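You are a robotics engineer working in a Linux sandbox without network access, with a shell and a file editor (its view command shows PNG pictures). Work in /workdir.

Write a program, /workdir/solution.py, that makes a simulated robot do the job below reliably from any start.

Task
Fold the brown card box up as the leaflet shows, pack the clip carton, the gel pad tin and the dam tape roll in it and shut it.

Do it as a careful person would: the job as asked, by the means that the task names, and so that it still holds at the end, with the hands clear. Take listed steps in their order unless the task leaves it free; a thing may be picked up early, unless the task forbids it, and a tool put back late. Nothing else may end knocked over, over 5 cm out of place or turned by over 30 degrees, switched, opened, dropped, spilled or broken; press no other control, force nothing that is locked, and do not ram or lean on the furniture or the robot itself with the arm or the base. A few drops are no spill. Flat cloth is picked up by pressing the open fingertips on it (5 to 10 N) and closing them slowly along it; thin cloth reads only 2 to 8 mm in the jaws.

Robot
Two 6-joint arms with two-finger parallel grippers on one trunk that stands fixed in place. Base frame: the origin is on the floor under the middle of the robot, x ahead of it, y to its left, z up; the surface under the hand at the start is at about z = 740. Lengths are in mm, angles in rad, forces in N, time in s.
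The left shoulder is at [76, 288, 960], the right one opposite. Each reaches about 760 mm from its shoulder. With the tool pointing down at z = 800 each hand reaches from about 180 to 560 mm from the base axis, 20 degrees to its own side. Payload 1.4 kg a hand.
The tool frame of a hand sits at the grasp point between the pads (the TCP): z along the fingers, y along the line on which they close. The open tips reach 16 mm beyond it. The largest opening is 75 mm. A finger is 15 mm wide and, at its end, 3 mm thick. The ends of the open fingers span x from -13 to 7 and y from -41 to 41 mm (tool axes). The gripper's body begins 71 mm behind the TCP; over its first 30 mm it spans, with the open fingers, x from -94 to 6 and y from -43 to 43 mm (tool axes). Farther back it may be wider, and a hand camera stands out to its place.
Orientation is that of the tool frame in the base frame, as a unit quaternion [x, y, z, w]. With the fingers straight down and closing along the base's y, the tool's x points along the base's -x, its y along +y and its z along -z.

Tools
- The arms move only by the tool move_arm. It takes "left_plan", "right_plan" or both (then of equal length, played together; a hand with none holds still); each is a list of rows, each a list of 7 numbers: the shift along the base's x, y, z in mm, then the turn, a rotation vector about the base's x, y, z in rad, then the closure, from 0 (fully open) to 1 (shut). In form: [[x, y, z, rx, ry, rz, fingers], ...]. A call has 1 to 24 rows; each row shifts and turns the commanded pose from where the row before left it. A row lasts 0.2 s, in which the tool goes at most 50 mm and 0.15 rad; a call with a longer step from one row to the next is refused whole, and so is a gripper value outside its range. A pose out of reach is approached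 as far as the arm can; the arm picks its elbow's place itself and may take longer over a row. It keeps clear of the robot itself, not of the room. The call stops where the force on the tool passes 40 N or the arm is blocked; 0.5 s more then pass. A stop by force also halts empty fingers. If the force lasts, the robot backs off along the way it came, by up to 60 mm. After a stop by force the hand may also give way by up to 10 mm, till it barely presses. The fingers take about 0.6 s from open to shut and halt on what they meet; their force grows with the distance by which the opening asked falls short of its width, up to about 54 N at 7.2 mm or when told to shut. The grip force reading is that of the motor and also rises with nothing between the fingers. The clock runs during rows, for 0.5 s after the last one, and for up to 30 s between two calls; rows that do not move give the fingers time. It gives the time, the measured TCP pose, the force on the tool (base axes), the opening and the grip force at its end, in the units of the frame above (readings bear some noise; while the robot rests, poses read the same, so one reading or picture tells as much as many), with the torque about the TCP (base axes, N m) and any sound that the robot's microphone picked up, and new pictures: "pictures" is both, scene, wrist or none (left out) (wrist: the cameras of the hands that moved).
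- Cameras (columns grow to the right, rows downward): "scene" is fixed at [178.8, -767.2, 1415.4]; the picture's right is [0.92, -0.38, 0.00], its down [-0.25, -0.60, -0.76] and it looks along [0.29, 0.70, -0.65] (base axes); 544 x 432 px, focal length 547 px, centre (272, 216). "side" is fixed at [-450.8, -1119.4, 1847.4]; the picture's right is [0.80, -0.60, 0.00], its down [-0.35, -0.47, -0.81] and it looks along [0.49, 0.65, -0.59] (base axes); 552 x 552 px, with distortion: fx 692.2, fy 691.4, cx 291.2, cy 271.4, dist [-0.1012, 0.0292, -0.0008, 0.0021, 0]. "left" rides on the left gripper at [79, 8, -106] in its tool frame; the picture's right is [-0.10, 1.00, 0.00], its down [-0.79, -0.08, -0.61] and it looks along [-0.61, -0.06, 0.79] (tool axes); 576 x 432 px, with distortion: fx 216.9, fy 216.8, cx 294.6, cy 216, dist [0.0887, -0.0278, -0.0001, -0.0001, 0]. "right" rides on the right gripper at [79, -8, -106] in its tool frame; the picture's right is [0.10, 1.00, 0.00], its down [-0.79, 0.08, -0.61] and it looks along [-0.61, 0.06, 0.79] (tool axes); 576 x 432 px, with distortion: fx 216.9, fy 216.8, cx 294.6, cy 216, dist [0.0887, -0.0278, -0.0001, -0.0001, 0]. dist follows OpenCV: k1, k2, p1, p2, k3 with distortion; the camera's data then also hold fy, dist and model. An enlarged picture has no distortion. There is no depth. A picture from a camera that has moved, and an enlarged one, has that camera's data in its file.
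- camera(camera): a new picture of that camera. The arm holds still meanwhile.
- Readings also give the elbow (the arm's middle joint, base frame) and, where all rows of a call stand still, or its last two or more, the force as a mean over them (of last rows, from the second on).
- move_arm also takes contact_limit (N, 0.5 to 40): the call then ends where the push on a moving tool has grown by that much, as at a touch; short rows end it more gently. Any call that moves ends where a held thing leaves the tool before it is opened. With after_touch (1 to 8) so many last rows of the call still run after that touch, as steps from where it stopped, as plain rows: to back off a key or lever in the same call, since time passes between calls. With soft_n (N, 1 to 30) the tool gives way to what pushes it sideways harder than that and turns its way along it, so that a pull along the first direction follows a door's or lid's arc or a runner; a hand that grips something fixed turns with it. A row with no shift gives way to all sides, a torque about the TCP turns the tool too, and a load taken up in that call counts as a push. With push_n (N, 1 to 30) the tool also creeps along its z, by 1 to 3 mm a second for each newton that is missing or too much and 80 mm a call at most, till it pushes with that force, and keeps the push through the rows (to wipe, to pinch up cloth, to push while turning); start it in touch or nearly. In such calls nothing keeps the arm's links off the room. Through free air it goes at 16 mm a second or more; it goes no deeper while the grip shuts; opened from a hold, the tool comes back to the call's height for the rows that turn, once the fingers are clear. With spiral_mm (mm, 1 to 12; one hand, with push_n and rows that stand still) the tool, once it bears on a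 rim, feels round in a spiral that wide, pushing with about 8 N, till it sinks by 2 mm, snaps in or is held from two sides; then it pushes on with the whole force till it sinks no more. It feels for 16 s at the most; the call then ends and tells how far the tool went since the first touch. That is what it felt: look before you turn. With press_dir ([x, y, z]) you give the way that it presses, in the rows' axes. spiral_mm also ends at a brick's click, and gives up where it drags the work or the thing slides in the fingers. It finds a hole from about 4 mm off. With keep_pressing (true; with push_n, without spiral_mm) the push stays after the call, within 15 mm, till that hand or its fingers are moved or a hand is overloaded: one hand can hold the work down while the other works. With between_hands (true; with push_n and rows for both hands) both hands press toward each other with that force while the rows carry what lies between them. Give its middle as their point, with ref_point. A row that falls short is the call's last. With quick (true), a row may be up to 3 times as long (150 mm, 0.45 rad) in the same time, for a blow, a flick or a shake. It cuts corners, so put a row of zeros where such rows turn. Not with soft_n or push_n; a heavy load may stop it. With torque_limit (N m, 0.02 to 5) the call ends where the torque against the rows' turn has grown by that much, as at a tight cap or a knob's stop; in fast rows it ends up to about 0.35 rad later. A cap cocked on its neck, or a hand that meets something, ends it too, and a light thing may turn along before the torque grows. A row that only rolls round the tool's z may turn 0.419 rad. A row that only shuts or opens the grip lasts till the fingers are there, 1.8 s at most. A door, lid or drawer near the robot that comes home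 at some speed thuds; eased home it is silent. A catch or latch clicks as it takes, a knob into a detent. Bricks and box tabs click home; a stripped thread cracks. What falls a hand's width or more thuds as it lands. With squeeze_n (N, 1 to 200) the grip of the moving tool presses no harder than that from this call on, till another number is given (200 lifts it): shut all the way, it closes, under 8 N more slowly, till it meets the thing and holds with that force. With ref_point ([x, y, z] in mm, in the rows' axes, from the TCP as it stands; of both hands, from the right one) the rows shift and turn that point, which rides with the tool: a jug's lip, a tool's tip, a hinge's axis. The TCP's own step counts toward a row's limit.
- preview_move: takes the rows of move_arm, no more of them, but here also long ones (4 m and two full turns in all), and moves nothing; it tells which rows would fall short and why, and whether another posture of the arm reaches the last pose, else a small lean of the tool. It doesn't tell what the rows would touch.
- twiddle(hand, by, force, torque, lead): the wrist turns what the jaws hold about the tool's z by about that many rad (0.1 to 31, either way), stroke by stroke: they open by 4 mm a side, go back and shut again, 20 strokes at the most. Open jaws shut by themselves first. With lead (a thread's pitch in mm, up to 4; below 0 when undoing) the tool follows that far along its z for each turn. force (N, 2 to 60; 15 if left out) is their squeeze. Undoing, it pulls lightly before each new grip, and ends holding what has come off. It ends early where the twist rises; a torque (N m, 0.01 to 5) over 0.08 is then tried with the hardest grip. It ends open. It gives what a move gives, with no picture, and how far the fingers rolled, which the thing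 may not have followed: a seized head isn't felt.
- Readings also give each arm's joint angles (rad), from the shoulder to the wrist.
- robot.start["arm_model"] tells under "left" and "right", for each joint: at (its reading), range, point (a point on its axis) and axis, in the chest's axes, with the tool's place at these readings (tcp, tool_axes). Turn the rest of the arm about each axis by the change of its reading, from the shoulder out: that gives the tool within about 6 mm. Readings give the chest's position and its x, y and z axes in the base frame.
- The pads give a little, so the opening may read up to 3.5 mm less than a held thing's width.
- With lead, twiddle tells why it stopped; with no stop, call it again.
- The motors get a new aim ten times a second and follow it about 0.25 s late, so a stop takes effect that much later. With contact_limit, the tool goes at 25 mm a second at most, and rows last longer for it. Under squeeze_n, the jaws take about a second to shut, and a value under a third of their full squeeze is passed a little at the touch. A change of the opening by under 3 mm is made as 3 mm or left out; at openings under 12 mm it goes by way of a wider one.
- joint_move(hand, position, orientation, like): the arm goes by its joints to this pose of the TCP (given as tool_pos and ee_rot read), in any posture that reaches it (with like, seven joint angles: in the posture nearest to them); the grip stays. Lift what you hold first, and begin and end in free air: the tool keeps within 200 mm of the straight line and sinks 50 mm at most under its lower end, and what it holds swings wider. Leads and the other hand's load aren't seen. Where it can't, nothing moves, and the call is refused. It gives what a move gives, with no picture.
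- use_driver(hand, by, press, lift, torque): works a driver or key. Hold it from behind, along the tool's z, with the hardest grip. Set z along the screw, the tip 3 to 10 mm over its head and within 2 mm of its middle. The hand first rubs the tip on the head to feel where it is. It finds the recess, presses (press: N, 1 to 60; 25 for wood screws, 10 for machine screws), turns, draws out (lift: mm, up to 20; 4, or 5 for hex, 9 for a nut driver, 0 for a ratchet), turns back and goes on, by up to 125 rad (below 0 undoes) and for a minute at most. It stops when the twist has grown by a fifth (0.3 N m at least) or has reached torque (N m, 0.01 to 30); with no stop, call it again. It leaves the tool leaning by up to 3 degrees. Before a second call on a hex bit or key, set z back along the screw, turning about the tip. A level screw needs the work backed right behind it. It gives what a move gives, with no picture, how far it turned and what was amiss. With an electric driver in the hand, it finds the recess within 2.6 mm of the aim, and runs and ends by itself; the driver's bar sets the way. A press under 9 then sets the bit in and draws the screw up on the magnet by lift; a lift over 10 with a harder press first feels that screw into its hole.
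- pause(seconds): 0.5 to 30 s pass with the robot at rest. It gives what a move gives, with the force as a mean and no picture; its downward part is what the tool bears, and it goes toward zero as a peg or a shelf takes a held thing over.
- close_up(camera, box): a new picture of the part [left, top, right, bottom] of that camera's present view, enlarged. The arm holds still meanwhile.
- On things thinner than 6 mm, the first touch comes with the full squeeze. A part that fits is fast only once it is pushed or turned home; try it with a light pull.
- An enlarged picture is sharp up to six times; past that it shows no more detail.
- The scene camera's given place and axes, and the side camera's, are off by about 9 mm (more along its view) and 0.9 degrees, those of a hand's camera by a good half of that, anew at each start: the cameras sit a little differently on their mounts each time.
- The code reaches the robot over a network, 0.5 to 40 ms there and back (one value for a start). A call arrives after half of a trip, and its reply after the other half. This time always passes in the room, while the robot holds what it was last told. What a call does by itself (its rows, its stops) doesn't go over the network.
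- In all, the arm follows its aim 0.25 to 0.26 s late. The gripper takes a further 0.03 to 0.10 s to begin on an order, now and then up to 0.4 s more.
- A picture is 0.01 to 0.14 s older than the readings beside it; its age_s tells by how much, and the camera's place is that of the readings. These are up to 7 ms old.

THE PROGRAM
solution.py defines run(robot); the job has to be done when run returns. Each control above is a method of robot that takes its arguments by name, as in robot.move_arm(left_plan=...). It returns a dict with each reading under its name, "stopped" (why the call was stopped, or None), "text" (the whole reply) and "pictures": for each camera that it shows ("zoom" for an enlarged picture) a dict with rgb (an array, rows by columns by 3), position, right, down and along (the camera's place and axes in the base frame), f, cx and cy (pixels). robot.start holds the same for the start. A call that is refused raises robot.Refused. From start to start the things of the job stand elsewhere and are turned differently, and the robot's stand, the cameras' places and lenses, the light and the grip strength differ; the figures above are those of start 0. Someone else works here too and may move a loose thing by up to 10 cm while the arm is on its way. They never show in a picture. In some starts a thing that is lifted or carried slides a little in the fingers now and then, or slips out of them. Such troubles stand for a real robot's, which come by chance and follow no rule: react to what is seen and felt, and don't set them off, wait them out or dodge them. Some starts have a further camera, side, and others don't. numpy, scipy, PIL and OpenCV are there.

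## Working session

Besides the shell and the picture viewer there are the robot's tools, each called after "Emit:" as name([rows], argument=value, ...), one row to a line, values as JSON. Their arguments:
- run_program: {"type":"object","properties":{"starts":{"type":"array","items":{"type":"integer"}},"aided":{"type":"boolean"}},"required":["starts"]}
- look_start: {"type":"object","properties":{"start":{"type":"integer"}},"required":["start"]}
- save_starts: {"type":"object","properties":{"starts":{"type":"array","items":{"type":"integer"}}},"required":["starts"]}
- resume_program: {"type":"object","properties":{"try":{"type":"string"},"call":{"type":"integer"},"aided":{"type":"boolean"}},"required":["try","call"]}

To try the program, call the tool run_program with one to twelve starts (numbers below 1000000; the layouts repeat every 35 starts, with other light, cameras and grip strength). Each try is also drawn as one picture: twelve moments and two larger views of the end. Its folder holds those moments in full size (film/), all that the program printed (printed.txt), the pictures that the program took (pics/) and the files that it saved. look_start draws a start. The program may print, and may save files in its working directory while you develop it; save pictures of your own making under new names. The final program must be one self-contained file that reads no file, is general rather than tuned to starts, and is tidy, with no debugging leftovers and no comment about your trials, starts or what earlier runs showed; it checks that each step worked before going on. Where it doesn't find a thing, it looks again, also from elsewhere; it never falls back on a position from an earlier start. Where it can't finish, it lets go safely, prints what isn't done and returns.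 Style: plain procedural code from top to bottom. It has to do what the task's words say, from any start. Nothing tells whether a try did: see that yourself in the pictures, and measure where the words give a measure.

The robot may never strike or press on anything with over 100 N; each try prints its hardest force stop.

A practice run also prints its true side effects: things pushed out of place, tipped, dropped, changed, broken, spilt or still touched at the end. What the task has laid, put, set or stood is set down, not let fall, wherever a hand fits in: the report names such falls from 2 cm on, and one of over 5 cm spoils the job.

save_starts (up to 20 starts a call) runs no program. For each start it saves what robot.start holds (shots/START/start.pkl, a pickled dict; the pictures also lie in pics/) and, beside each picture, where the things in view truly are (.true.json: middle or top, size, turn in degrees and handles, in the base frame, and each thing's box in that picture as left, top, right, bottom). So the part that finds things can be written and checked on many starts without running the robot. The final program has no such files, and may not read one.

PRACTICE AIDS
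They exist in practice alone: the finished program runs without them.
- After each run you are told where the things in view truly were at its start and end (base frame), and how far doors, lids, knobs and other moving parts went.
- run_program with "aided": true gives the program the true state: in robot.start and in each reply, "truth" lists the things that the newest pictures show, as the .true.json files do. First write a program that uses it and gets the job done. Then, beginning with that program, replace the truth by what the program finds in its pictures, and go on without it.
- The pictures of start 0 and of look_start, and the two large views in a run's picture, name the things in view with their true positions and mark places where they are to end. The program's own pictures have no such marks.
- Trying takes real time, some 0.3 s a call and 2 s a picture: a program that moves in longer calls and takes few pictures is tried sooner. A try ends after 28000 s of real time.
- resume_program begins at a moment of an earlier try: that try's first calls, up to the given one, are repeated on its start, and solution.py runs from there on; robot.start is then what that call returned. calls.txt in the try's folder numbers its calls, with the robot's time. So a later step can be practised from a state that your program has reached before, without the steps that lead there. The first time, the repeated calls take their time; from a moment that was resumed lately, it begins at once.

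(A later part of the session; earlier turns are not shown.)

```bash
        here[2], there[2] = max(here[2], top), max(there[2], top)
        start, end = eased(h, here, arm['R']), eased(h, there, first['R'])
        poses = [eased(h, *pose) for pose in between(h, start, end, (0.25, 0.5, 0.75))] + [end]
        legs[h] = [way(*start, force=np.zeros(3), at=TIP), *(way(*pose, first['grip']) for pose in poses), first, *rest]
    move(legs, **options)


def parked(hand, post=POSTS[0]):
    """The way point of an open hand at a post."""
    return way(np.multiply(post, [1, SIDE[hand], 1]), DOWN, 0, np.zeros(3), TIP)


def lift_off(hand):
    move({hand: [way(force=np.zeros(3)), way(place_of(hand) + 90 * UP, at=TIP)]})


def let_go(hand, opening=34, back=60):
    """Open the fingers and draw them back along themselves."""
    arm = S['arm'][hand]
    away = way(arm['p'] - back * arm['R'][:, 2], at=np.zeros(3))
    move({hand: [way(force=np.zeros(3)), way(grip=closure(opening), seconds=0.8), away]}, squeeze_n=200)
    S['busy'].discard(hand)


def back_off():
    """After a mishap: both hands stop pressing, let go, draw back, and get their commands in step again."""
    S['busy'].clear()
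    for h in HANDS:
        p, R = read_pose(h)
        slack = np.clip(p - S['arm'][h]['sent'][0], -28, 28)
        grip = closure(min(read_width(h) + 24, 75))
        away = (UP - R[:, 2]) * np.clip((TABLE + 200 - p[2]) / 8, 0, 9)
        steps = [(slack, S['arm'][h]['grip'])] + [(np.zeros(3), grip)] * 5 + [(away, grip)] * 5
        rows = [[*map(float, shift), 0.0, 0.0, 0.0, fingers] for shift, fingers in steps]
        act('move_arm', **{h + '_plan': rows}, squeeze_n=200)
        S['arm'][h]['grip'] = grip
        resync(h)

E
cat > q4.py <<'E'

# ---------------------------------------------------------------- looking

def looking(hand):
    """The way point from which a hand's camera looks down aslant at the box, from the hand's own side."""
    s, middle = SIDE[hand], outline_points(S['box']).mean(0)
    place = [np.clip(middle[0] - 40, 330, 420), np.clip(middle[1], -80, 80) + 250 * s, 900]
    return way(place, tool(80 * s, -10, 57 * s), 0, np.zeros(3), TIP)


def enlarged(cam, points):
    """A close-up of the part of the scene camera's view that holds these points."""
    pixels = project(cam, points)
    low, high = np.clip(pixels.min(0) - 12, 0, cam['size']), np.clip(pixels.max(0) + 12, 0, cam['size'])
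    half = cam['size'] * np.clip(((high - low) / cam['size']).max(), 0.18, 1) / 2
    middle = np.clip((low + high) / 2, half, cam['size'] - half)
    part = [int(v) for v in (*(middle - half), *(middle + half))]
    return call('close_up', camera='scene', box=part)['pictures']['zoom']


def scene_camera(picture):
    return nudged(camera_of(picture), S['scene'])


def learn_scene():
    """Find by how much the scene camera is off, from the flat blank's outline in its latest picture."""
    picture = S['reply']['pictures']['scene']
    given, cam = camera_of(picture), scene_camera(picture)
    cam = align(align_roughly(cam, S['box'], 2.5), S['box'], (6, 4, 3, 2, 2))[0]
    close = camera_of(enlarged(cam, outline_points(S['box'])))
    cam = align(dict(close, position=cam['position'], axes=cam['axes']), S['box'], (6, 4, 3, 3))[0]
    S['scene'] = np.r_[cam['position'] - given['position'], rotvec(cam['axes'] @ given['axes'].T)]


def look(ways, pictures):
    """Take the hands to their way points. Gives the cameras with their pictures, the scene's first."""
    travel(ways, hold=3, pictures=pictures)
    pictures = S['reply']['pictures']
    scene = [scene_camera(pictures['scene'])] if 'scene' in pictures else []
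    return scene + [in_base(hand_view(h, pictures[h])) for h in HANDS if h in pictures]


def look_from(post):
    return look({h: parked(h, post) for h in HANDS}, 'both')


def find_blank():
    """Find the flat blank from afar, from one post after the other until it shows."""
    for post in POSTS:
        S['cams'] = look_from(post)
        for cam in S['cams']:
            box, match = search_box(cam, S['box'])
            if match > 0.65:
                return box
    raise Trouble('the flat box is not to be seen')


def table_edge(cams):
    """The x of the table's front edge: the line across at which darker ground gives way to the table's own shade."""
    step, middle, votes = 4, np.s_[:, 65:285], 0
    for cam in cams:
        light, seen = top_view(cam, np.log(cam['rgb'].mean(2, dtype=np.float32) + 5), TABLE, step)
        light, seen, card = light[middle], seen[middle], top_view(cam, card_mask(cam['rgb']), TABLE, step)[0][middle]
        bare = seen & (cv2.erode(-card, np.ones((3, 3))) > 0.9)
        table = bare & (np.abs(light - np.median(light[85:140][bare[85:140]])) < 0.25)
        votes += ((light[3:93] - light[:90] > 0.12) & table[3:93] & table[9:99] & ~table[:90] & seen[:90]).sum(1)
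    return (np.convolve(votes, np.ones(3), 'same').argmax() + 2) * step


def calibrate():
    """Learn from the flat blank where the fingers and all cameras truly are. It has to lie still meanwhile."""
    box = find_blank()
    for _ in range(3):
        S.update(box=box, views=[], spots=[place_of_box(box)])
        good = dict.fromkeys(HANDS, 0)
        for h in HANDS:
            for p, R in viewing_poses(h, 10):
                travel({h: way(p, R, at=TIP)}, hold=3, pictures='wrist')
                good[h] += learn_from(h, S['reply']['pictures'][h], 10 if good[h] < 2 else 4)
                if good[h] == 6:
                    break
            travel({h: parked(h)})
        before, box = box, find_blank()
        shifted = np.linalg.norm(outline_points(box) - outline_points(before), axis=1).max()
        if min(good.values()) >= 3 and shifted < 25:
            learn_scene()
            S['cams'][0] = scene_camera(S['reply']['pictures']['scene'])
            S['edge'] = table_edge(S['cams'])
            return
    raise Trouble('the hands could not be calibrated on the flat box')


def recheck_calibration():
    """Improve the calibration from the poses in which the hands will look, with the flat blank at its working place."""
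    S['spots'].append(place_of_box(S['box']))
    travel({h: looking(h) for h in HANDS}, hold=3, pictures='both')
    pictures = S['reply']['pictures']
    for h in HANDS:
        learn_from(h, pictures[h], 3)
    for h in HANDS:
        for p, R in viewing_poses(h, 2):
            travel({OTHER[h]: parked(OTHER[h]), h: way(p, R, 0, at=TIP)}, hold=3)
            learn_from(h, call('camera', camera=h)['pictures'][h], 3)
    travel({h: parked(h) for h in HANDS}, pictures='scene')
    learn_scene()

E
cat > q7.py <<'E'

# ---------------------------------------------------------------- seeing the box

def card_along(frames, eye, points):
    """For each panel, how far behind each point the line of sight meets it (infinite where it doesn't)."""
    turns, shifts = frames
    start, rays = np.einsum('pji,pj->pi', turns, eye - shifts)[:, None], (points - eye) @ turns
    share = -start[..., 2] / (rays[..., 2] + 1e-9)
    x, y = (np.clip(start[..., i] + share * rays[..., i] + low + 0.5, 0, LABELS.shape[i] - 1).astype(int)
            for i, low in enumerate((150, 190)))
    hit = (LABELS[x, y] == np.arange(len(turns))[:, None]) & (share > 0)
    return np.where(hit, (share - 1) * np.linalg.norm(points - eye, axis=1), np.inf)


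def prepared(cam):
    """A camera with the images that the box is fitted to, and its pixels per mm at the box."""
    rgb = cam['rgb'].astype(np.float32)
    scale = np.mean(cam['focal']) / np.linalg.norm(S['box']['p'] - cam['position'])
    black = np.uint8((rgb.max(2) < 70) & (brownness(cam['rgb']) < 0.2))
    robot = cv2.morphologyEx(black, cv2.MORPH_OPEN, np.ones((5, 5)))
    return dict(cam, scale=scale, mask=card_mask(cam['rgb']), free=1 - cv2.dilate(robot, np.ones((5, 5))),
                card=cv2.GaussianBlur(rgb[..., 0] - rgb[..., 2], (0, 0), 0.7) / 14,
                shade=cv2.GaussianBlur(np.log(rgb[..., 0] + 10), (0, 0), max(0.7, scale)) / 0.12)


def contours(cam, frames):
    """The edge points that a camera sees: panels, flat places, pixels, outward normals, and which are outline."""
    turns, shifts = (part[EDGE_PANEL] for part in frames)
    points = shifts + np.einsum('nij,nj->ni', turns[..., :2], EDGE_PLACE)
    out = np.einsum('nij,nj->ni', turns[..., :2], EDGE_OUT)
    along = np.cross(turns[..., 2], out)
    aside = np.cross(along, points - cam['position'])
    aside *= (np.sign((aside * out).sum(1)) / np.linalg.norm(aside, axis=1))[:, None]
    face = HALF * np.sign((aside * turns[..., 2]).sum(1))
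    points = points + face[:, None] * turns[..., 2]
    before, behind = (card_along(frames, cam['position'], points + step * aside) for step in (-0.5, 3))
    before[EDGE_PANEL, np.arange(len(points))] = np.inf
    pixels, behind = project(cam, points), behind.min(0)
    seen = (before.min(0) > -3) & (behind > 8) & in_picture(cam, pixels)
    seen[seen] = pick(cam['free'], pixels[seen], 0) > 0
    tangent, outward = (project(cam, (points + step)[seen]) - pixels[seen] for step in (along, aside))
    normal = tangent[:, ::-1] * [-1, 1]
    normal *= (np.sign((normal * outward).sum(1)) / (np.linalg.norm(normal, axis=1) + 1e-9))[:, None]
    return EDGE_PANEL[seen], np.c_[EDGE_PLACE, face][seen], pixels[seen], normal, np.isinf(behind[seen])


def edge_strength(cam, pixels, normal, outline, offsets):
    """How much the picture looks like a card's edge at offsets along the normals; about 1 for a faint one."""
    line = pixels[:, None] + normal[:, None] * offsets[:, None]
    step = normal[:, None] * max(1, 1.2 * cam['scale'])
    card, shade = (pick(cam[key], line - step) - pick(cam[key], line + step) for key in ('card', 'shade'))
    return np.where(outline[:, None], card, np.abs(shade))


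def likeness(cams, box):
    """How well a state of the box agrees with the pictures, by the area that it covers and by its edges."""
    frames, points, total = panel_frames(box), outline_points(box)[:OUTLINES], 0
    for cam in cams:
        pixels, shape = project(cam, points), np.zeros(cam['mask'].shape, np.uint8)
        for i in range(len(PANELS)):
            cv2.fillPoly(shape, [np.int32((pixels[EDGE_PANEL[:OUTLINES] == i] - 0.5) * 16)], 1, shift=4)
        strength = edge_strength(cam, *contours(cam, frames)[2:], cam['scale'] * vec(-1.5, 0, 1.5)).max(1)
        total += cv2.sumElems(cam['mask'] * shape)[0] / cam['scale'] ** 2 / 40 + (np.clip(strength, 0, 1.5) - 0.7).sum()
    return total


def refine(cams, box, loose, reaches):
    """Fit the box's place and its loose angles to the edges within reach of its own.

    Each picture may also slip a little, as its camera is not known exactly. Gives the box, and the share of its
    outline that the pictures bear out."""
    def state(v):
        angles = box['angles'].copy()
        angles[index] = v[3:3 + len(index)]
        return dict(flat_box(*v[:3]), angles=angles)

    def slips(v):
        return v[3 + len(index):].reshape(-1, 2)

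    def misfits(v):
        (turns, shifts), parts = panel_frames(state(v)), []
        for (cam, panel, place, found, normal), slip in zip(matches, slips(v)):
            pixels = project(cam, shifts[panel] + np.einsum('nij,nj->ni', turns[panel], place))
            parts.append((((pixels - found) / cam['scale'] + slip) * normal).sum(1))
        return np.concatenate(parts + [(v - prior) / spread])

    index = [INDEX[name] for name in loose]
    values = prior = np.r_[place_of_box(box), box['angles'][index], np.zeros(2 * len(cams))]
    spread = np.r_[50, 50, 20, list(loose.values()), np.full(2 * len(cams), 0.3)]
    for reach in reaches:
        matches, outlines, count = [], [], 0
        for cam, slip in zip(cams, slips(values)):
            panel, place, pixels, normal, outline = contours(cam, panel_frames(state(values)))
            pixels = pixels + slip * cam['scale']
            offsets = np.arange(-reach * cam['scale'] - 1, reach * cam['scale'] + 1.1, 0.5)
            strength = edge_strength(cam, pixels, normal, outline, offsets)
            offset, _, peak, _ = peaks(strength, offsets, reach * cam['scale'])
            found, ok = pixels + normal * offset[:, None], (peak > 0.6) & (outline | (reach < 7))
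            matches.append((cam, panel[ok], place[ok], found[ok], normal[ok]))
            outlines.append(outline[ok])
            count += outline.sum()
        outline, errors = np.concatenate(outlines), misfits(values)
        slopes = np.column_stack([misfits(values + step) - errors for step in np.eye(len(values)) / 100]) * 100
        change = np.zeros(len(values))
        for _ in range(5):
            left = (errors + slopes @ change)[:len(outline)]
            weights = np.r_[np.where(outline, 0.5, 0.25) / np.hypot(1, left / (reach / 4)), np.ones(len(values))]
            change = -np.linalg.lstsq(slopes * weights[:, None], errors * weights, rcond=None)[0]
        values = values + change
    return state(values), (outline & (np.abs(left) < 1.8)).sum() / (count + 20)


def outcomes(box, step, name):
    """The states that a step may have left, and how freely each angle may differ from them."""
    if step in (roll_front, press_tabs) and not S['locked']:
        curls = (0, 0), (10, 2), (57, 2), (15, 45), (33, 72), (56, 62)
        states = [(wall, top, inner) for wall in (0, 15, 33, 50, 70) for top, inner in curls] + [(90, 82, 98)]
        loose = {'front wall': 5, 'wall top': 0.3, 'inner wall': 0.5, 'left side': 1, 'right side': 1}
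        return [changed(box, front_wall=a, wall_top=b, inner_wall=c) for a, b, c in states], loose
    if step is shut_lid:
        states = [(wall, lid, flap) for wall in (26, 38, 51) for lid in (0, 18, 36, 54) for flap in (35, 52, 69)]
        states += [(wall, lid, flap) for wall in (65, 77, 88) for lid in (54, 72, 84, 92) for flap in (10, 50, 88)]
        loose = {'back wall': 3, 'lid': 5, 'lid flap': 3}
        return [changed(box, back_wall=a, lid=b, lid_flap=c) for a, b, c in states], loose
    if step is raise_back:
        states = [(wall, tilt) for wall in range(0, 60, 10) for tilt in (0, wall)]
        return [changed(box, back_wall=a, base=b) for a, b in states], {'back wall': 5}
    if step in (pry_up, push_over, fold_ear, fold_wing, fold_flap):
        loose = {name: 5, PANELS[name][0]: 1.5} if step is fold_ear else {name: 5}
        return [changed(box, **{name: degrees}) for degrees in range(0, 115, 8)], loose
    return [], {}


def swaying(box):
    """The angles that change unasked once the lid is raised: it sways, and the tray may rock onto the back wall."""
    return {name: 3 for name in ('base', 'back wall') if box['angles'][INDEX[name]] > 20}


def fit_box(cams, expected, step, name):
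    """The state of the box that the pictures show after a step, and the share of its outline that they bear out."""
    box = refine(cams, expected, swaying(expected), (16, 10, 6, 4))[0]
    box = max(expected, box, key=lambda guess: likeness(cams, guess))
    guesses, loose = outcomes(box, step, name)
    if swaying(box):
        guesses += [changed(box, base=tilt) for tilt in (0, box['angles'][INDEX['back wall']])]
    guesses = [box] + sorted(guesses, key=lambda guess: -likeness(cams, guess))[:2]
    fits = [refine(cams, guess, swaying(guess) | loose, (8, 5, 3, 3)) for guess in guesses]
    return max(fits, key=lambda fit: likeness(cams, fit[0]))


def climb(cams, box, step, name):
    """Shift, turn and bend a box that has been pushed about, in ever smaller steps, towards what the pictures show."""
    def state(v):
        return dict(flat_box(*v[:3]), angles=v[3:])

    guesses, loose = outcomes(box, step, name)
    values = np.r_[place_of_box(box), max([box] + guesses, key=lambda guess: likeness(cams, guess))['angles']]
    free = [0, 1, 2] + [3 + INDEX[panel] for panel in loose if loose[panel] > 2]
    for size in (16, 16, 8, 8, 8, 4, 4, 2):
        for change in np.diag(np.r_[2, 2, np.ones(len(values) - 2)])[free]:
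            values = max((values + k * size * change for k in (0, -1, 1)), key=lambda v: likeness(cams, state(v)))
    return state(values)


def observe(step, name):
    """Look at the box after a step. Where it isn't as expected, search nearby, then all over, also from elsewhere."""
    expected = S['box']
    for post in POSTS[:3]:
        hands = look({h: looking(h) for h in HANDS if h not in S['busy']}, 'wrist')
        S['cams'] = [scene_camera(enlarged(scene_camera(S['lens']['scene']), outline_points(S['box']))), *hands]
        cams = [prepared(cam) for cam in S['cams']]
        box, share = fit_box(cams, S['box'], step, name)
        if share < 0.65:
            nearby = fit_box(cams, climb(cams, expected, step, name), step, name)
            box, share = max((box, share), nearby, key=lambda fit: fit[1])
        if share > 0.45:
            S['box'] = box
            return
        if S['busy']:
            back_off()
        S['box'] = search_box(look_from(post)[0], expected)[0]
    S['box'] = expected
    raise Trouble('the box is not to be made out')

E
```

```text
(no output)
```

```bash
cd /workdir && ls && cat mk.sh b.sh && wc -l q*.py old/q*.py && cat q1.py
```

```text
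G.py
aid.py
an1.py
an2.py
an3.py
an4.py
an5.py
b.sh
cal.pkl
dev.py
dry.py
dry2.py
dv.py
e4.py
lib0.py
lib_box.py
lib_ik.py
lib_mv.py
mk.sh
o0.txt
o1.txt
obs.py
old
p1.py
p2.py
p3.py
p4.py
p5.py
pics
q1.py
q2.py
q3.py
q4.py
q5.py
q6.py
q7.py
q8.py
runs
sheet.py
shots
sm.py
sol_old.py
solution.py
start0
t.py
t10.py
t11.py
t12.py
t13.py
t14.py
t15.py
t20.py
t21.py
t22.py
t23.py
t24.py
t25.py
t26.py
t30.py
t5.py
t6.py
t7.py
t8.py
t9.py
vd.py
vi.py
vo.py
vt.py
vt2.py
x.py
x1.py
x2.py
x3.py
x4.py
x5.py
#!/bin/bash
cat "$@" > /workdir/solution.py
#!/bin/bash
cd /workdir; ./mk.sh q1.py q2.py q3.py q4.py q7.py q5.py q8.py q6.py dev.py aid.py x.py; python -m pyflakes solution.py 2>/dev/null | grep -v redefinition; python -c "import solution"
   324 q1.py
   367 q2.py
   111 q3.py
   106 q4.py
   430 q5.py
   294 q6.py
   184 q7.py
    84 q8.py
   297 old/q1.py
   336 old/q2.py
   102 old/q3.py
   103 old/q4.py
   430 old/q5.py
   383 old/q5_074.py
   395 old/q5_082.py
   294 old/q6.py
   186 old/q7.py
    84 old/q8.py
  4510 total
"""Fold the flat card box up, pack the clip carton, the gel pad tin and the dam tape roll in it, and shut it.

The arms are soft and read their own places badly, so the program first calibrates both hands and all cameras on the
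outline of the flat blank. It then folds one panel after the other in the leaflet's order, each well past its angle
because card springs back. After every step a model of the box is fitted to new pictures, and a step that did not take
is done again. The job itself stands at the end of the file.

Lengths are in mm, forces in N, joint angles and rotation vectors in rad, and all other angles in degrees.
A pose is a place p with a matrix R of axes, in the base frame unless said otherwise.
"""
import cv2
import numpy as np
from scipy.ndimage import map_coordinates
from scipy.optimize import least_squares
from scipy.spatial.transform import Rotation

HANDS = ('left', 'right')
SIDE = {'left': 1, 'right': -1}
OTHER = {'left': 'right', 'right': 'left'}
TABLE = 740.0
UP = np.array([0, 0, 1.0])
DOWN = np.diag([-1.0, 1, -1])  # tool axes with the fingers straight down
TIP = np.array([0, 0, 16.0])  # between the fingertips, in the tool's axes
S = {}  # all that the program knows; `begin` lists it


class Trouble(Exception):
    """A step can't be done or didn't work."""


# ---------------------------------------------------------------- geometry

def vec(*v):
    return np.array(v, float)


def unit(v):
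    return np.asarray(v, float) / np.linalg.norm(v)


def rot(v):
    return cv2.Rodrigues(np.asarray(v, float))[0]


def about(axis, degrees):
    return rot(np.radians(degrees) * np.asarray(axis, float))


def rotvec(R):
    return Rotation.from_matrix(R).as_rotvec()


def wrap(degrees):
    return (degrees + 180) % 360 - 180


def heading(v):
    return np.degrees(np.arctan2(v[1], v[0]))


def frame(z, y):
    """Tool axes with the fingers along z, closing along y as nearly as can be."""
    z = unit(z)
    x = unit(np.cross(y, z))
    return np.column_stack([x, np.cross(z, x), z])


def best_of(options, default=None):
    """Of some options, each a tuple that begins with its mark, the one with the highest."""
    return max(options, key=lambda option: option[0], default=default)


# ---------------------------------------------------------------- the arms' kinematics

FLANGE = np.array([[0, 0, 1.0], [0, 1, 0], [-1, 0, 0]])
LOW = vec(-2.6, -1.536, 0.035, -1.536, -1.536, -2.059)  # the joints' ranges
HIGH = vec(2.6, 2.059, 3.054, 1.536, 1.536, 2.059)
WEIGHTS = vec(0, 14.4, 9.6, 4.5, 3.5, 7.4)  # of the link after each joint
FLEX = vec(0.6, 0.6, 1.1, 8, 14, 8) / 1000  # rad per N m that a joint gives way unseen by its reading


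def foot(hand):
    return vec(60, 300 * SIDE[hand], 960)


def forward(hand, q):
    """The TCP's place and axes for joint angles q, with a point and the axis of each joint."""
    R = rot([0, 0, q[0]])
    p = foot(hand)
    points, axes = [p], [UP]
    p = p + 20 * R[:, 0]
    for bend, link in ((q[1], [0, 0, 264]), (q[2] - np.pi / 2, [245, 0, 60]), (q[3], [74, 0, 0])):
        points.append(p)
        axes.append(R[:, 1])
        R = R @ rot([0, bend, 0])
        p = p + R @ link
    R = R @ rot([0, 0, q[4]])
    points += [p, p]
    axes += [R[:, 2], R[:, 0]]
    R = R @ rot([q[5], 0, 0]) @ FLANGE
    return p + 166.3 * R[:, 2] + 44 * R[:, 0], R, np.array(points), np.array(axes)


def inverse(hand, p, R):
    """Joint angles for a pose of the TCP, or None beyond the arm's length."""
    wrist = p - 166.3 * R[:, 2] - 44 * R[:, 0] - foot(hand)
    swing = np.arctan2(wrist[1], wrist[0])
    M = rot([0, 0, -swing]) @ R @ FLANGE.T
    pitch = np.arctan2(-M[2, 0], M[0, 0])
    out = np.hypot(wrist[0], wrist[1]) - 20 - 74 * np.cos(pitch)
    up = wrist[2] + 74 * np.sin(pitch)
    span, upper, fore = np.hypot(out, up), 264, 252.24
    if not 30 < span < upper + fore - 0.5:
        return None
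    a = np.arctan2(up, out) + np.arccos((upper ** 2 + span ** 2 - fore ** 2) / (2 * upper * span))
    b = np.arctan2(up - upper * np.sin(a), out - upper * np.cos(a)) - np.arctan2(60, 245)
    yaw, roll = np.arcsin(np.clip(M[1, 0], -1, 1)), np.arctan2(-M[1, 2], M[1, 1])
    return vec(swing, np.pi / 2 - a, a - b, pitch + b, yaw, roll)


def torques(hand, q, force, at):
    """The joints' torques (N m) from the arm's weight, and those that press with a force at the tool's point `at`."""
    p, R, points, axes = forward(hand, q)
    middles = np.vstack([points[0], (points[1:4] + points[2:5]) / 2, points[4] + 20 * R[:, 2], p + R @ [-30, 0, -100]])
    moments = np.cumsum((WEIGHTS[:, None] * middles)[::-1], 0)[::-1] - np.cumsum(WEIGHTS[::-1])[::-1, None] * points
    weight = axes[:, 1] * moments[:, 0] - axes[:, 0] * moments[:, 1]
    return weight / 1000, np.cross(axes, p + R @ at - points) @ force / 1000


def mount(hand, cal):
    """The turn and the shift by which the arm's foot is off its given place."""
    tilt = rot([cal[9], cal[10] - 0.013, 0])
    return tilt, foot(hand) + cal[6:9] - tilt @ foot(hand)


def joints_for(hand, p, R):
    """The joint readings at which the TCP truly has this pose."""
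    tilt, shift = mount(hand, S['cal'][hand])
    q = inverse(hand, tilt.T @ (p - shift), tilt.T @ R)
    return None if q is None else q - S['cal'][hand][:6] - FLEX * torques(hand, q, np.zeros(3), TIP)[0]


def margin(hand, p, R):
    """How far (rad) a pose of the TCP keeps from the joints' ends and from the stretched arm."""
    q = joints_for(hand, p, R)
    return -1.0 if q is None else min((q - LOW).min(), (HIGH - q).min(), q[2] - 0.5)


def read_pose(hand):
    reply = S['reply']
    return np.array(reply[hand + '_tool_pos'], float), Rotation.from_quat(reply[hand + '_ee_rot']).as_matrix()


def read_joints(hand):
    """The joint readings, reckoned from the pose where that can be done, as the pose reads finer."""
    a, s = S['reply'][hand + '_joint angles'], SIDE[hand]
    q = inverse(hand, *read_pose(hand))
    return vec(-s * a[0], a[1], a[3], a[4], s * (a[5] - np.pi / 2), -s * a[6]) if q is None else q


def read_width(hand):
    return S['reply'][hand + '_width']


def true_pose(hand, q=None, cal=None, force=np.zeros(3), at=TIP):
    """Where the TCP truly is at the joint readings q."""
    cal = S['cal'][hand] if cal is None else cal
    q = (read_joints(hand) if q is None else q) + cal[:6]
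    weight, press = torques(hand, q, force, at)
    p, R = forward(hand, q + FLEX * (weight - press / 2))[:2]
    tilt, shift = mount(hand, cal)
    return tilt @ p + shift, tilt @ R


def place_of(hand, at=TIP):
    """Where the tool's point `at` truly is now."""
    p, R = true_pose(hand, force=S['arm'][hand]['force'], at=S['arm'][hand]['at'])
    return p + R @ at


# ---------------------------------------------------------------- motion

STIFF = vec(80, 80, 80, 10, 10, 10)  # of the joints, N m per rad
LAG = np.array([[-5, -17, -19, -15, -13, -10], [6, 19, 13, 13, 14, 12]]) / 1000  # how far they trail, either way


def call(control, **arguments):
    """Use one of the robot's controls, counting the clicks that are heard."""
    reply = getattr(S['robot'], control)(**arguments)
    S['clicks'] += reply['text'].count('click')
    return reply


def act(control, **arguments):
    """Use a control that gives the arms' readings, and keep them."""
    S['reply'] = call(control, **arguments)
    return S['reply']


def way(p=None, R=None, grip=None, force=None, at=None, seconds=0):
    """A way point: the tool's point `at` goes to p and presses with `force`. What is left out stays as it is."""
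    return dict(p=p, R=R, grip=grip, force=force, at=at, seconds=seconds)


def adopt(hand):
    """Take the arm's present pose as its aim."""
    arm = S['arm'][hand]
    arm['sent'] = read_pose(hand)
    arm['p'], arm['R'] = true_pose(hand)
    arm['force'], arm['sense'] = np.zeros(3), np.zeros(6)


def resync(hand):
    """Make sure of what the arm is commanded to, after a call that fell short. The hand must be in free air."""
    p, R = read_pose(hand)
    try:
        act('joint_move', hand=hand, position=p.tolist(), orientation=Rotation.from_matrix(R).as_quat().tolist())
    except S['robot'].Refused as refusal:
        print(f'The {hand} arm stays as it is: {refusal}')
    adopt(hand)
    S['arm'][hand].update(sent=(p, R), lag=LAG)


def sample(ways, speed, turn):
    """Cut way points into states 0.2 s apart, as many for each hand."""
    now = {h: {k: S['arm'][h][k] for k in ('p', 'R', 'grip', 'force', 'at')} for h in ways}
    path = {h: [] for h in ways}
    for i in range(max(map(len, ways.values()))):
        legs, seconds = {}, 0.2
        for h in ways:
            w = ways[h][i] if i < len(ways[h]) else way()
            a = now[h]
            b = {k: a[k] if w[k] is None else np.asarray(w[k], float) for k in ('R', 'grip', 'force', 'at')}
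            first = a['p'] + a['R'] @ b['at']
            last = first if w['p'] is None else np.asarray(w['p'], float)
            b['p'] = last - b['R'] @ b['at']
            twist = rotvec(b['R'] @ a['R'].T)
            changes = (last - first) / speed, (b['p'] - a['p']) / 200, twist / turn, (b['force'] - a['force']) / 30
            seconds = max(seconds, w['seconds'], *map(np.linalg.norm, changes))
            legs[h], now[h] = (a, b, first, last, twist), b
        count = int(np.ceil(seconds * 5 - 1e-6))
        for h, (a, b, first, last, twist) in legs.items():
            for u in np.arange(1, count + 1) / count:
                R = rot(twist * u) @ a['R']
                path[h].append(dict(p=first + (last - first) * u - R @ b['at'], R=R, at=b['at'],
                                    grip=float(a['grip'] + (b['grip'] - a['grip']) * u),
                                    force=a['force'] + (b['force'] - a['force']) * u))
    return path


def friction(hand, q):
    """By what factor each joint's friction exceeds its usual value: the shoulder's grows with its load."""
    return vec(1, 0.28 + abs(torques(hand, q, np.zeros(3), TIP)[0][1]) / 10, 1, 1, 1, 1)


def aims(hand, path):
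    """Poses to command so that the soft arm follows the path: friction and the wanted force are fed forward."""
    arm = S['arm'][hand]
    before, sense, lag, out = joints_for(hand, arm['p'], arm['R']), arm['sense'], arm['lag'], []
    for state in path:
        q = joints_for(hand, state['p'], state['R'])
        if q is None or (q < LOW - 0.12).any() or (q > HIGH + 0.12).any():
            raise Trouble(f'the {hand} hand does not reach {np.round(state["p"])}')
        step, before = q - (q if before is None else before), q
        sense, lag = np.clip(sense + step / 0.002, -1, 1), LAG + (lag - LAG) * np.exp(-np.abs(step) / 0.25)
        trail = (lag[0] + (lag[1] - lag[0]) * (sense + 1) / 2) * friction(hand, q)
        press = torques(hand, q, state['force'], state['at'])[1] * (FLEX / 2 + 1 / STIFF)
        out.append(dict(state, sense=sense, lag=lag, sent=forward(hand, np.clip(q + trail + press, LOW, HIGH))[:2]))
    return out


def rows_for(plan, hold):
    """The rows of move_arm, by hand, that command a plan and then stand still for `hold` rows."""
    sent, rows = {h: S['arm'][h]['sent'] for h in plan}, []
    for states in zip(*plan.values()):
        states = dict(zip(plan, states))
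        poses = {h: states[h]['sent'] for h in plan}
        step = {h: np.r_[p - sent[h][0], rotvec(R @ sent[h][1].T)] for h, (p, R) in poses.items()}
        parts = int(max(max(np.linalg.norm(d[:3]) / 49, np.linalg.norm(d[3:]) / 0.148) for d in step.values())) + 1
        rows += [{h: [*map(float, step[h] / parts), states[h]['grip']] for h in plan}] * parts
        sent = poses
    return rows + [{h: [0.0] * 6 + [plan[h][-1]['grip']] for h in plan}] * hold


def move(ways, speed=200, turn=0.65, hold=2, slipping=0, pictures=None, **options):
    """Run way points, given by hand, at `speed` mm and `turn` rad a second at most.

    Any stop is a trouble, but where card is meant to slip out of the fingers the move goes on `slipping` times."""
    ways = {h: w if isinstance(w, list) else [w] for h, w in ways.items()}
    plan = {h: aims(h, path) for h, path in sample(ways, speed, turn).items()}
    rows = rows_for(plan, hold)
    for i in range(0, len(rows), 24):
        if pictures and i + 24 >= len(rows):
            options['pictures'] = pictures
        reply = act('move_arm', **{h + '_plan': [row[h] for row in rows[i:i + 24]] for h in plan}, **options)
        if reply['stopped'] or 'short by' in reply['text']:
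            kept = {h: way(a['p'] + a['R'] @ a['at'], a['R'], force=a['force']) for h, a in S['arm'].items()}
            for h in HANDS if reply['stopped'] else plan:
                adopt(h)
            for h in plan:
                S['arm'][h]['grip'] = rows[i][h][6]
            if slipping and 'left the tool' in str(reply['stopped']):
                return move(kept | ways, speed=speed, turn=turn, hold=hold, slipping=slipping - 1, **options)
            raise Trouble(f'a move was cut short ({reply["stopped"] or "out of reach"})')
    for h in plan:
        S['arm'][h].update(plan[h][-1])


def settle(*hands, within=1.0):
    """Bring hands that touch nothing nearer to their aims, learning how far each joint trails here."""
    for _ in range(4):
        off = []
        for h in hands:
            arm, q = S['arm'][h], read_joints(h)
            trail = np.clip((inverse(h, *arm['sent']) - q) / friction(h, q), LAG - 0.015, LAG + 0.015)
            arm['lag'] = np.where([arm['sense'] < -0.9, arm['sense'] > 0.9], trail, arm['lag'])
            if np.linalg.norm(place_of(h) - arm['p'] - arm['R'] @ TIP) > within:
                miss = joints_for(h, arm['p'], arm['R']) - q
                arm['sense'] = np.where(np.abs(miss) > vec(1, 1, 1, 2, 2, 8) / 1000, np.sign(miss), arm['sense'])
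                off.append(h)
        if not off:
            break
        move({h: way() for h in off})
```

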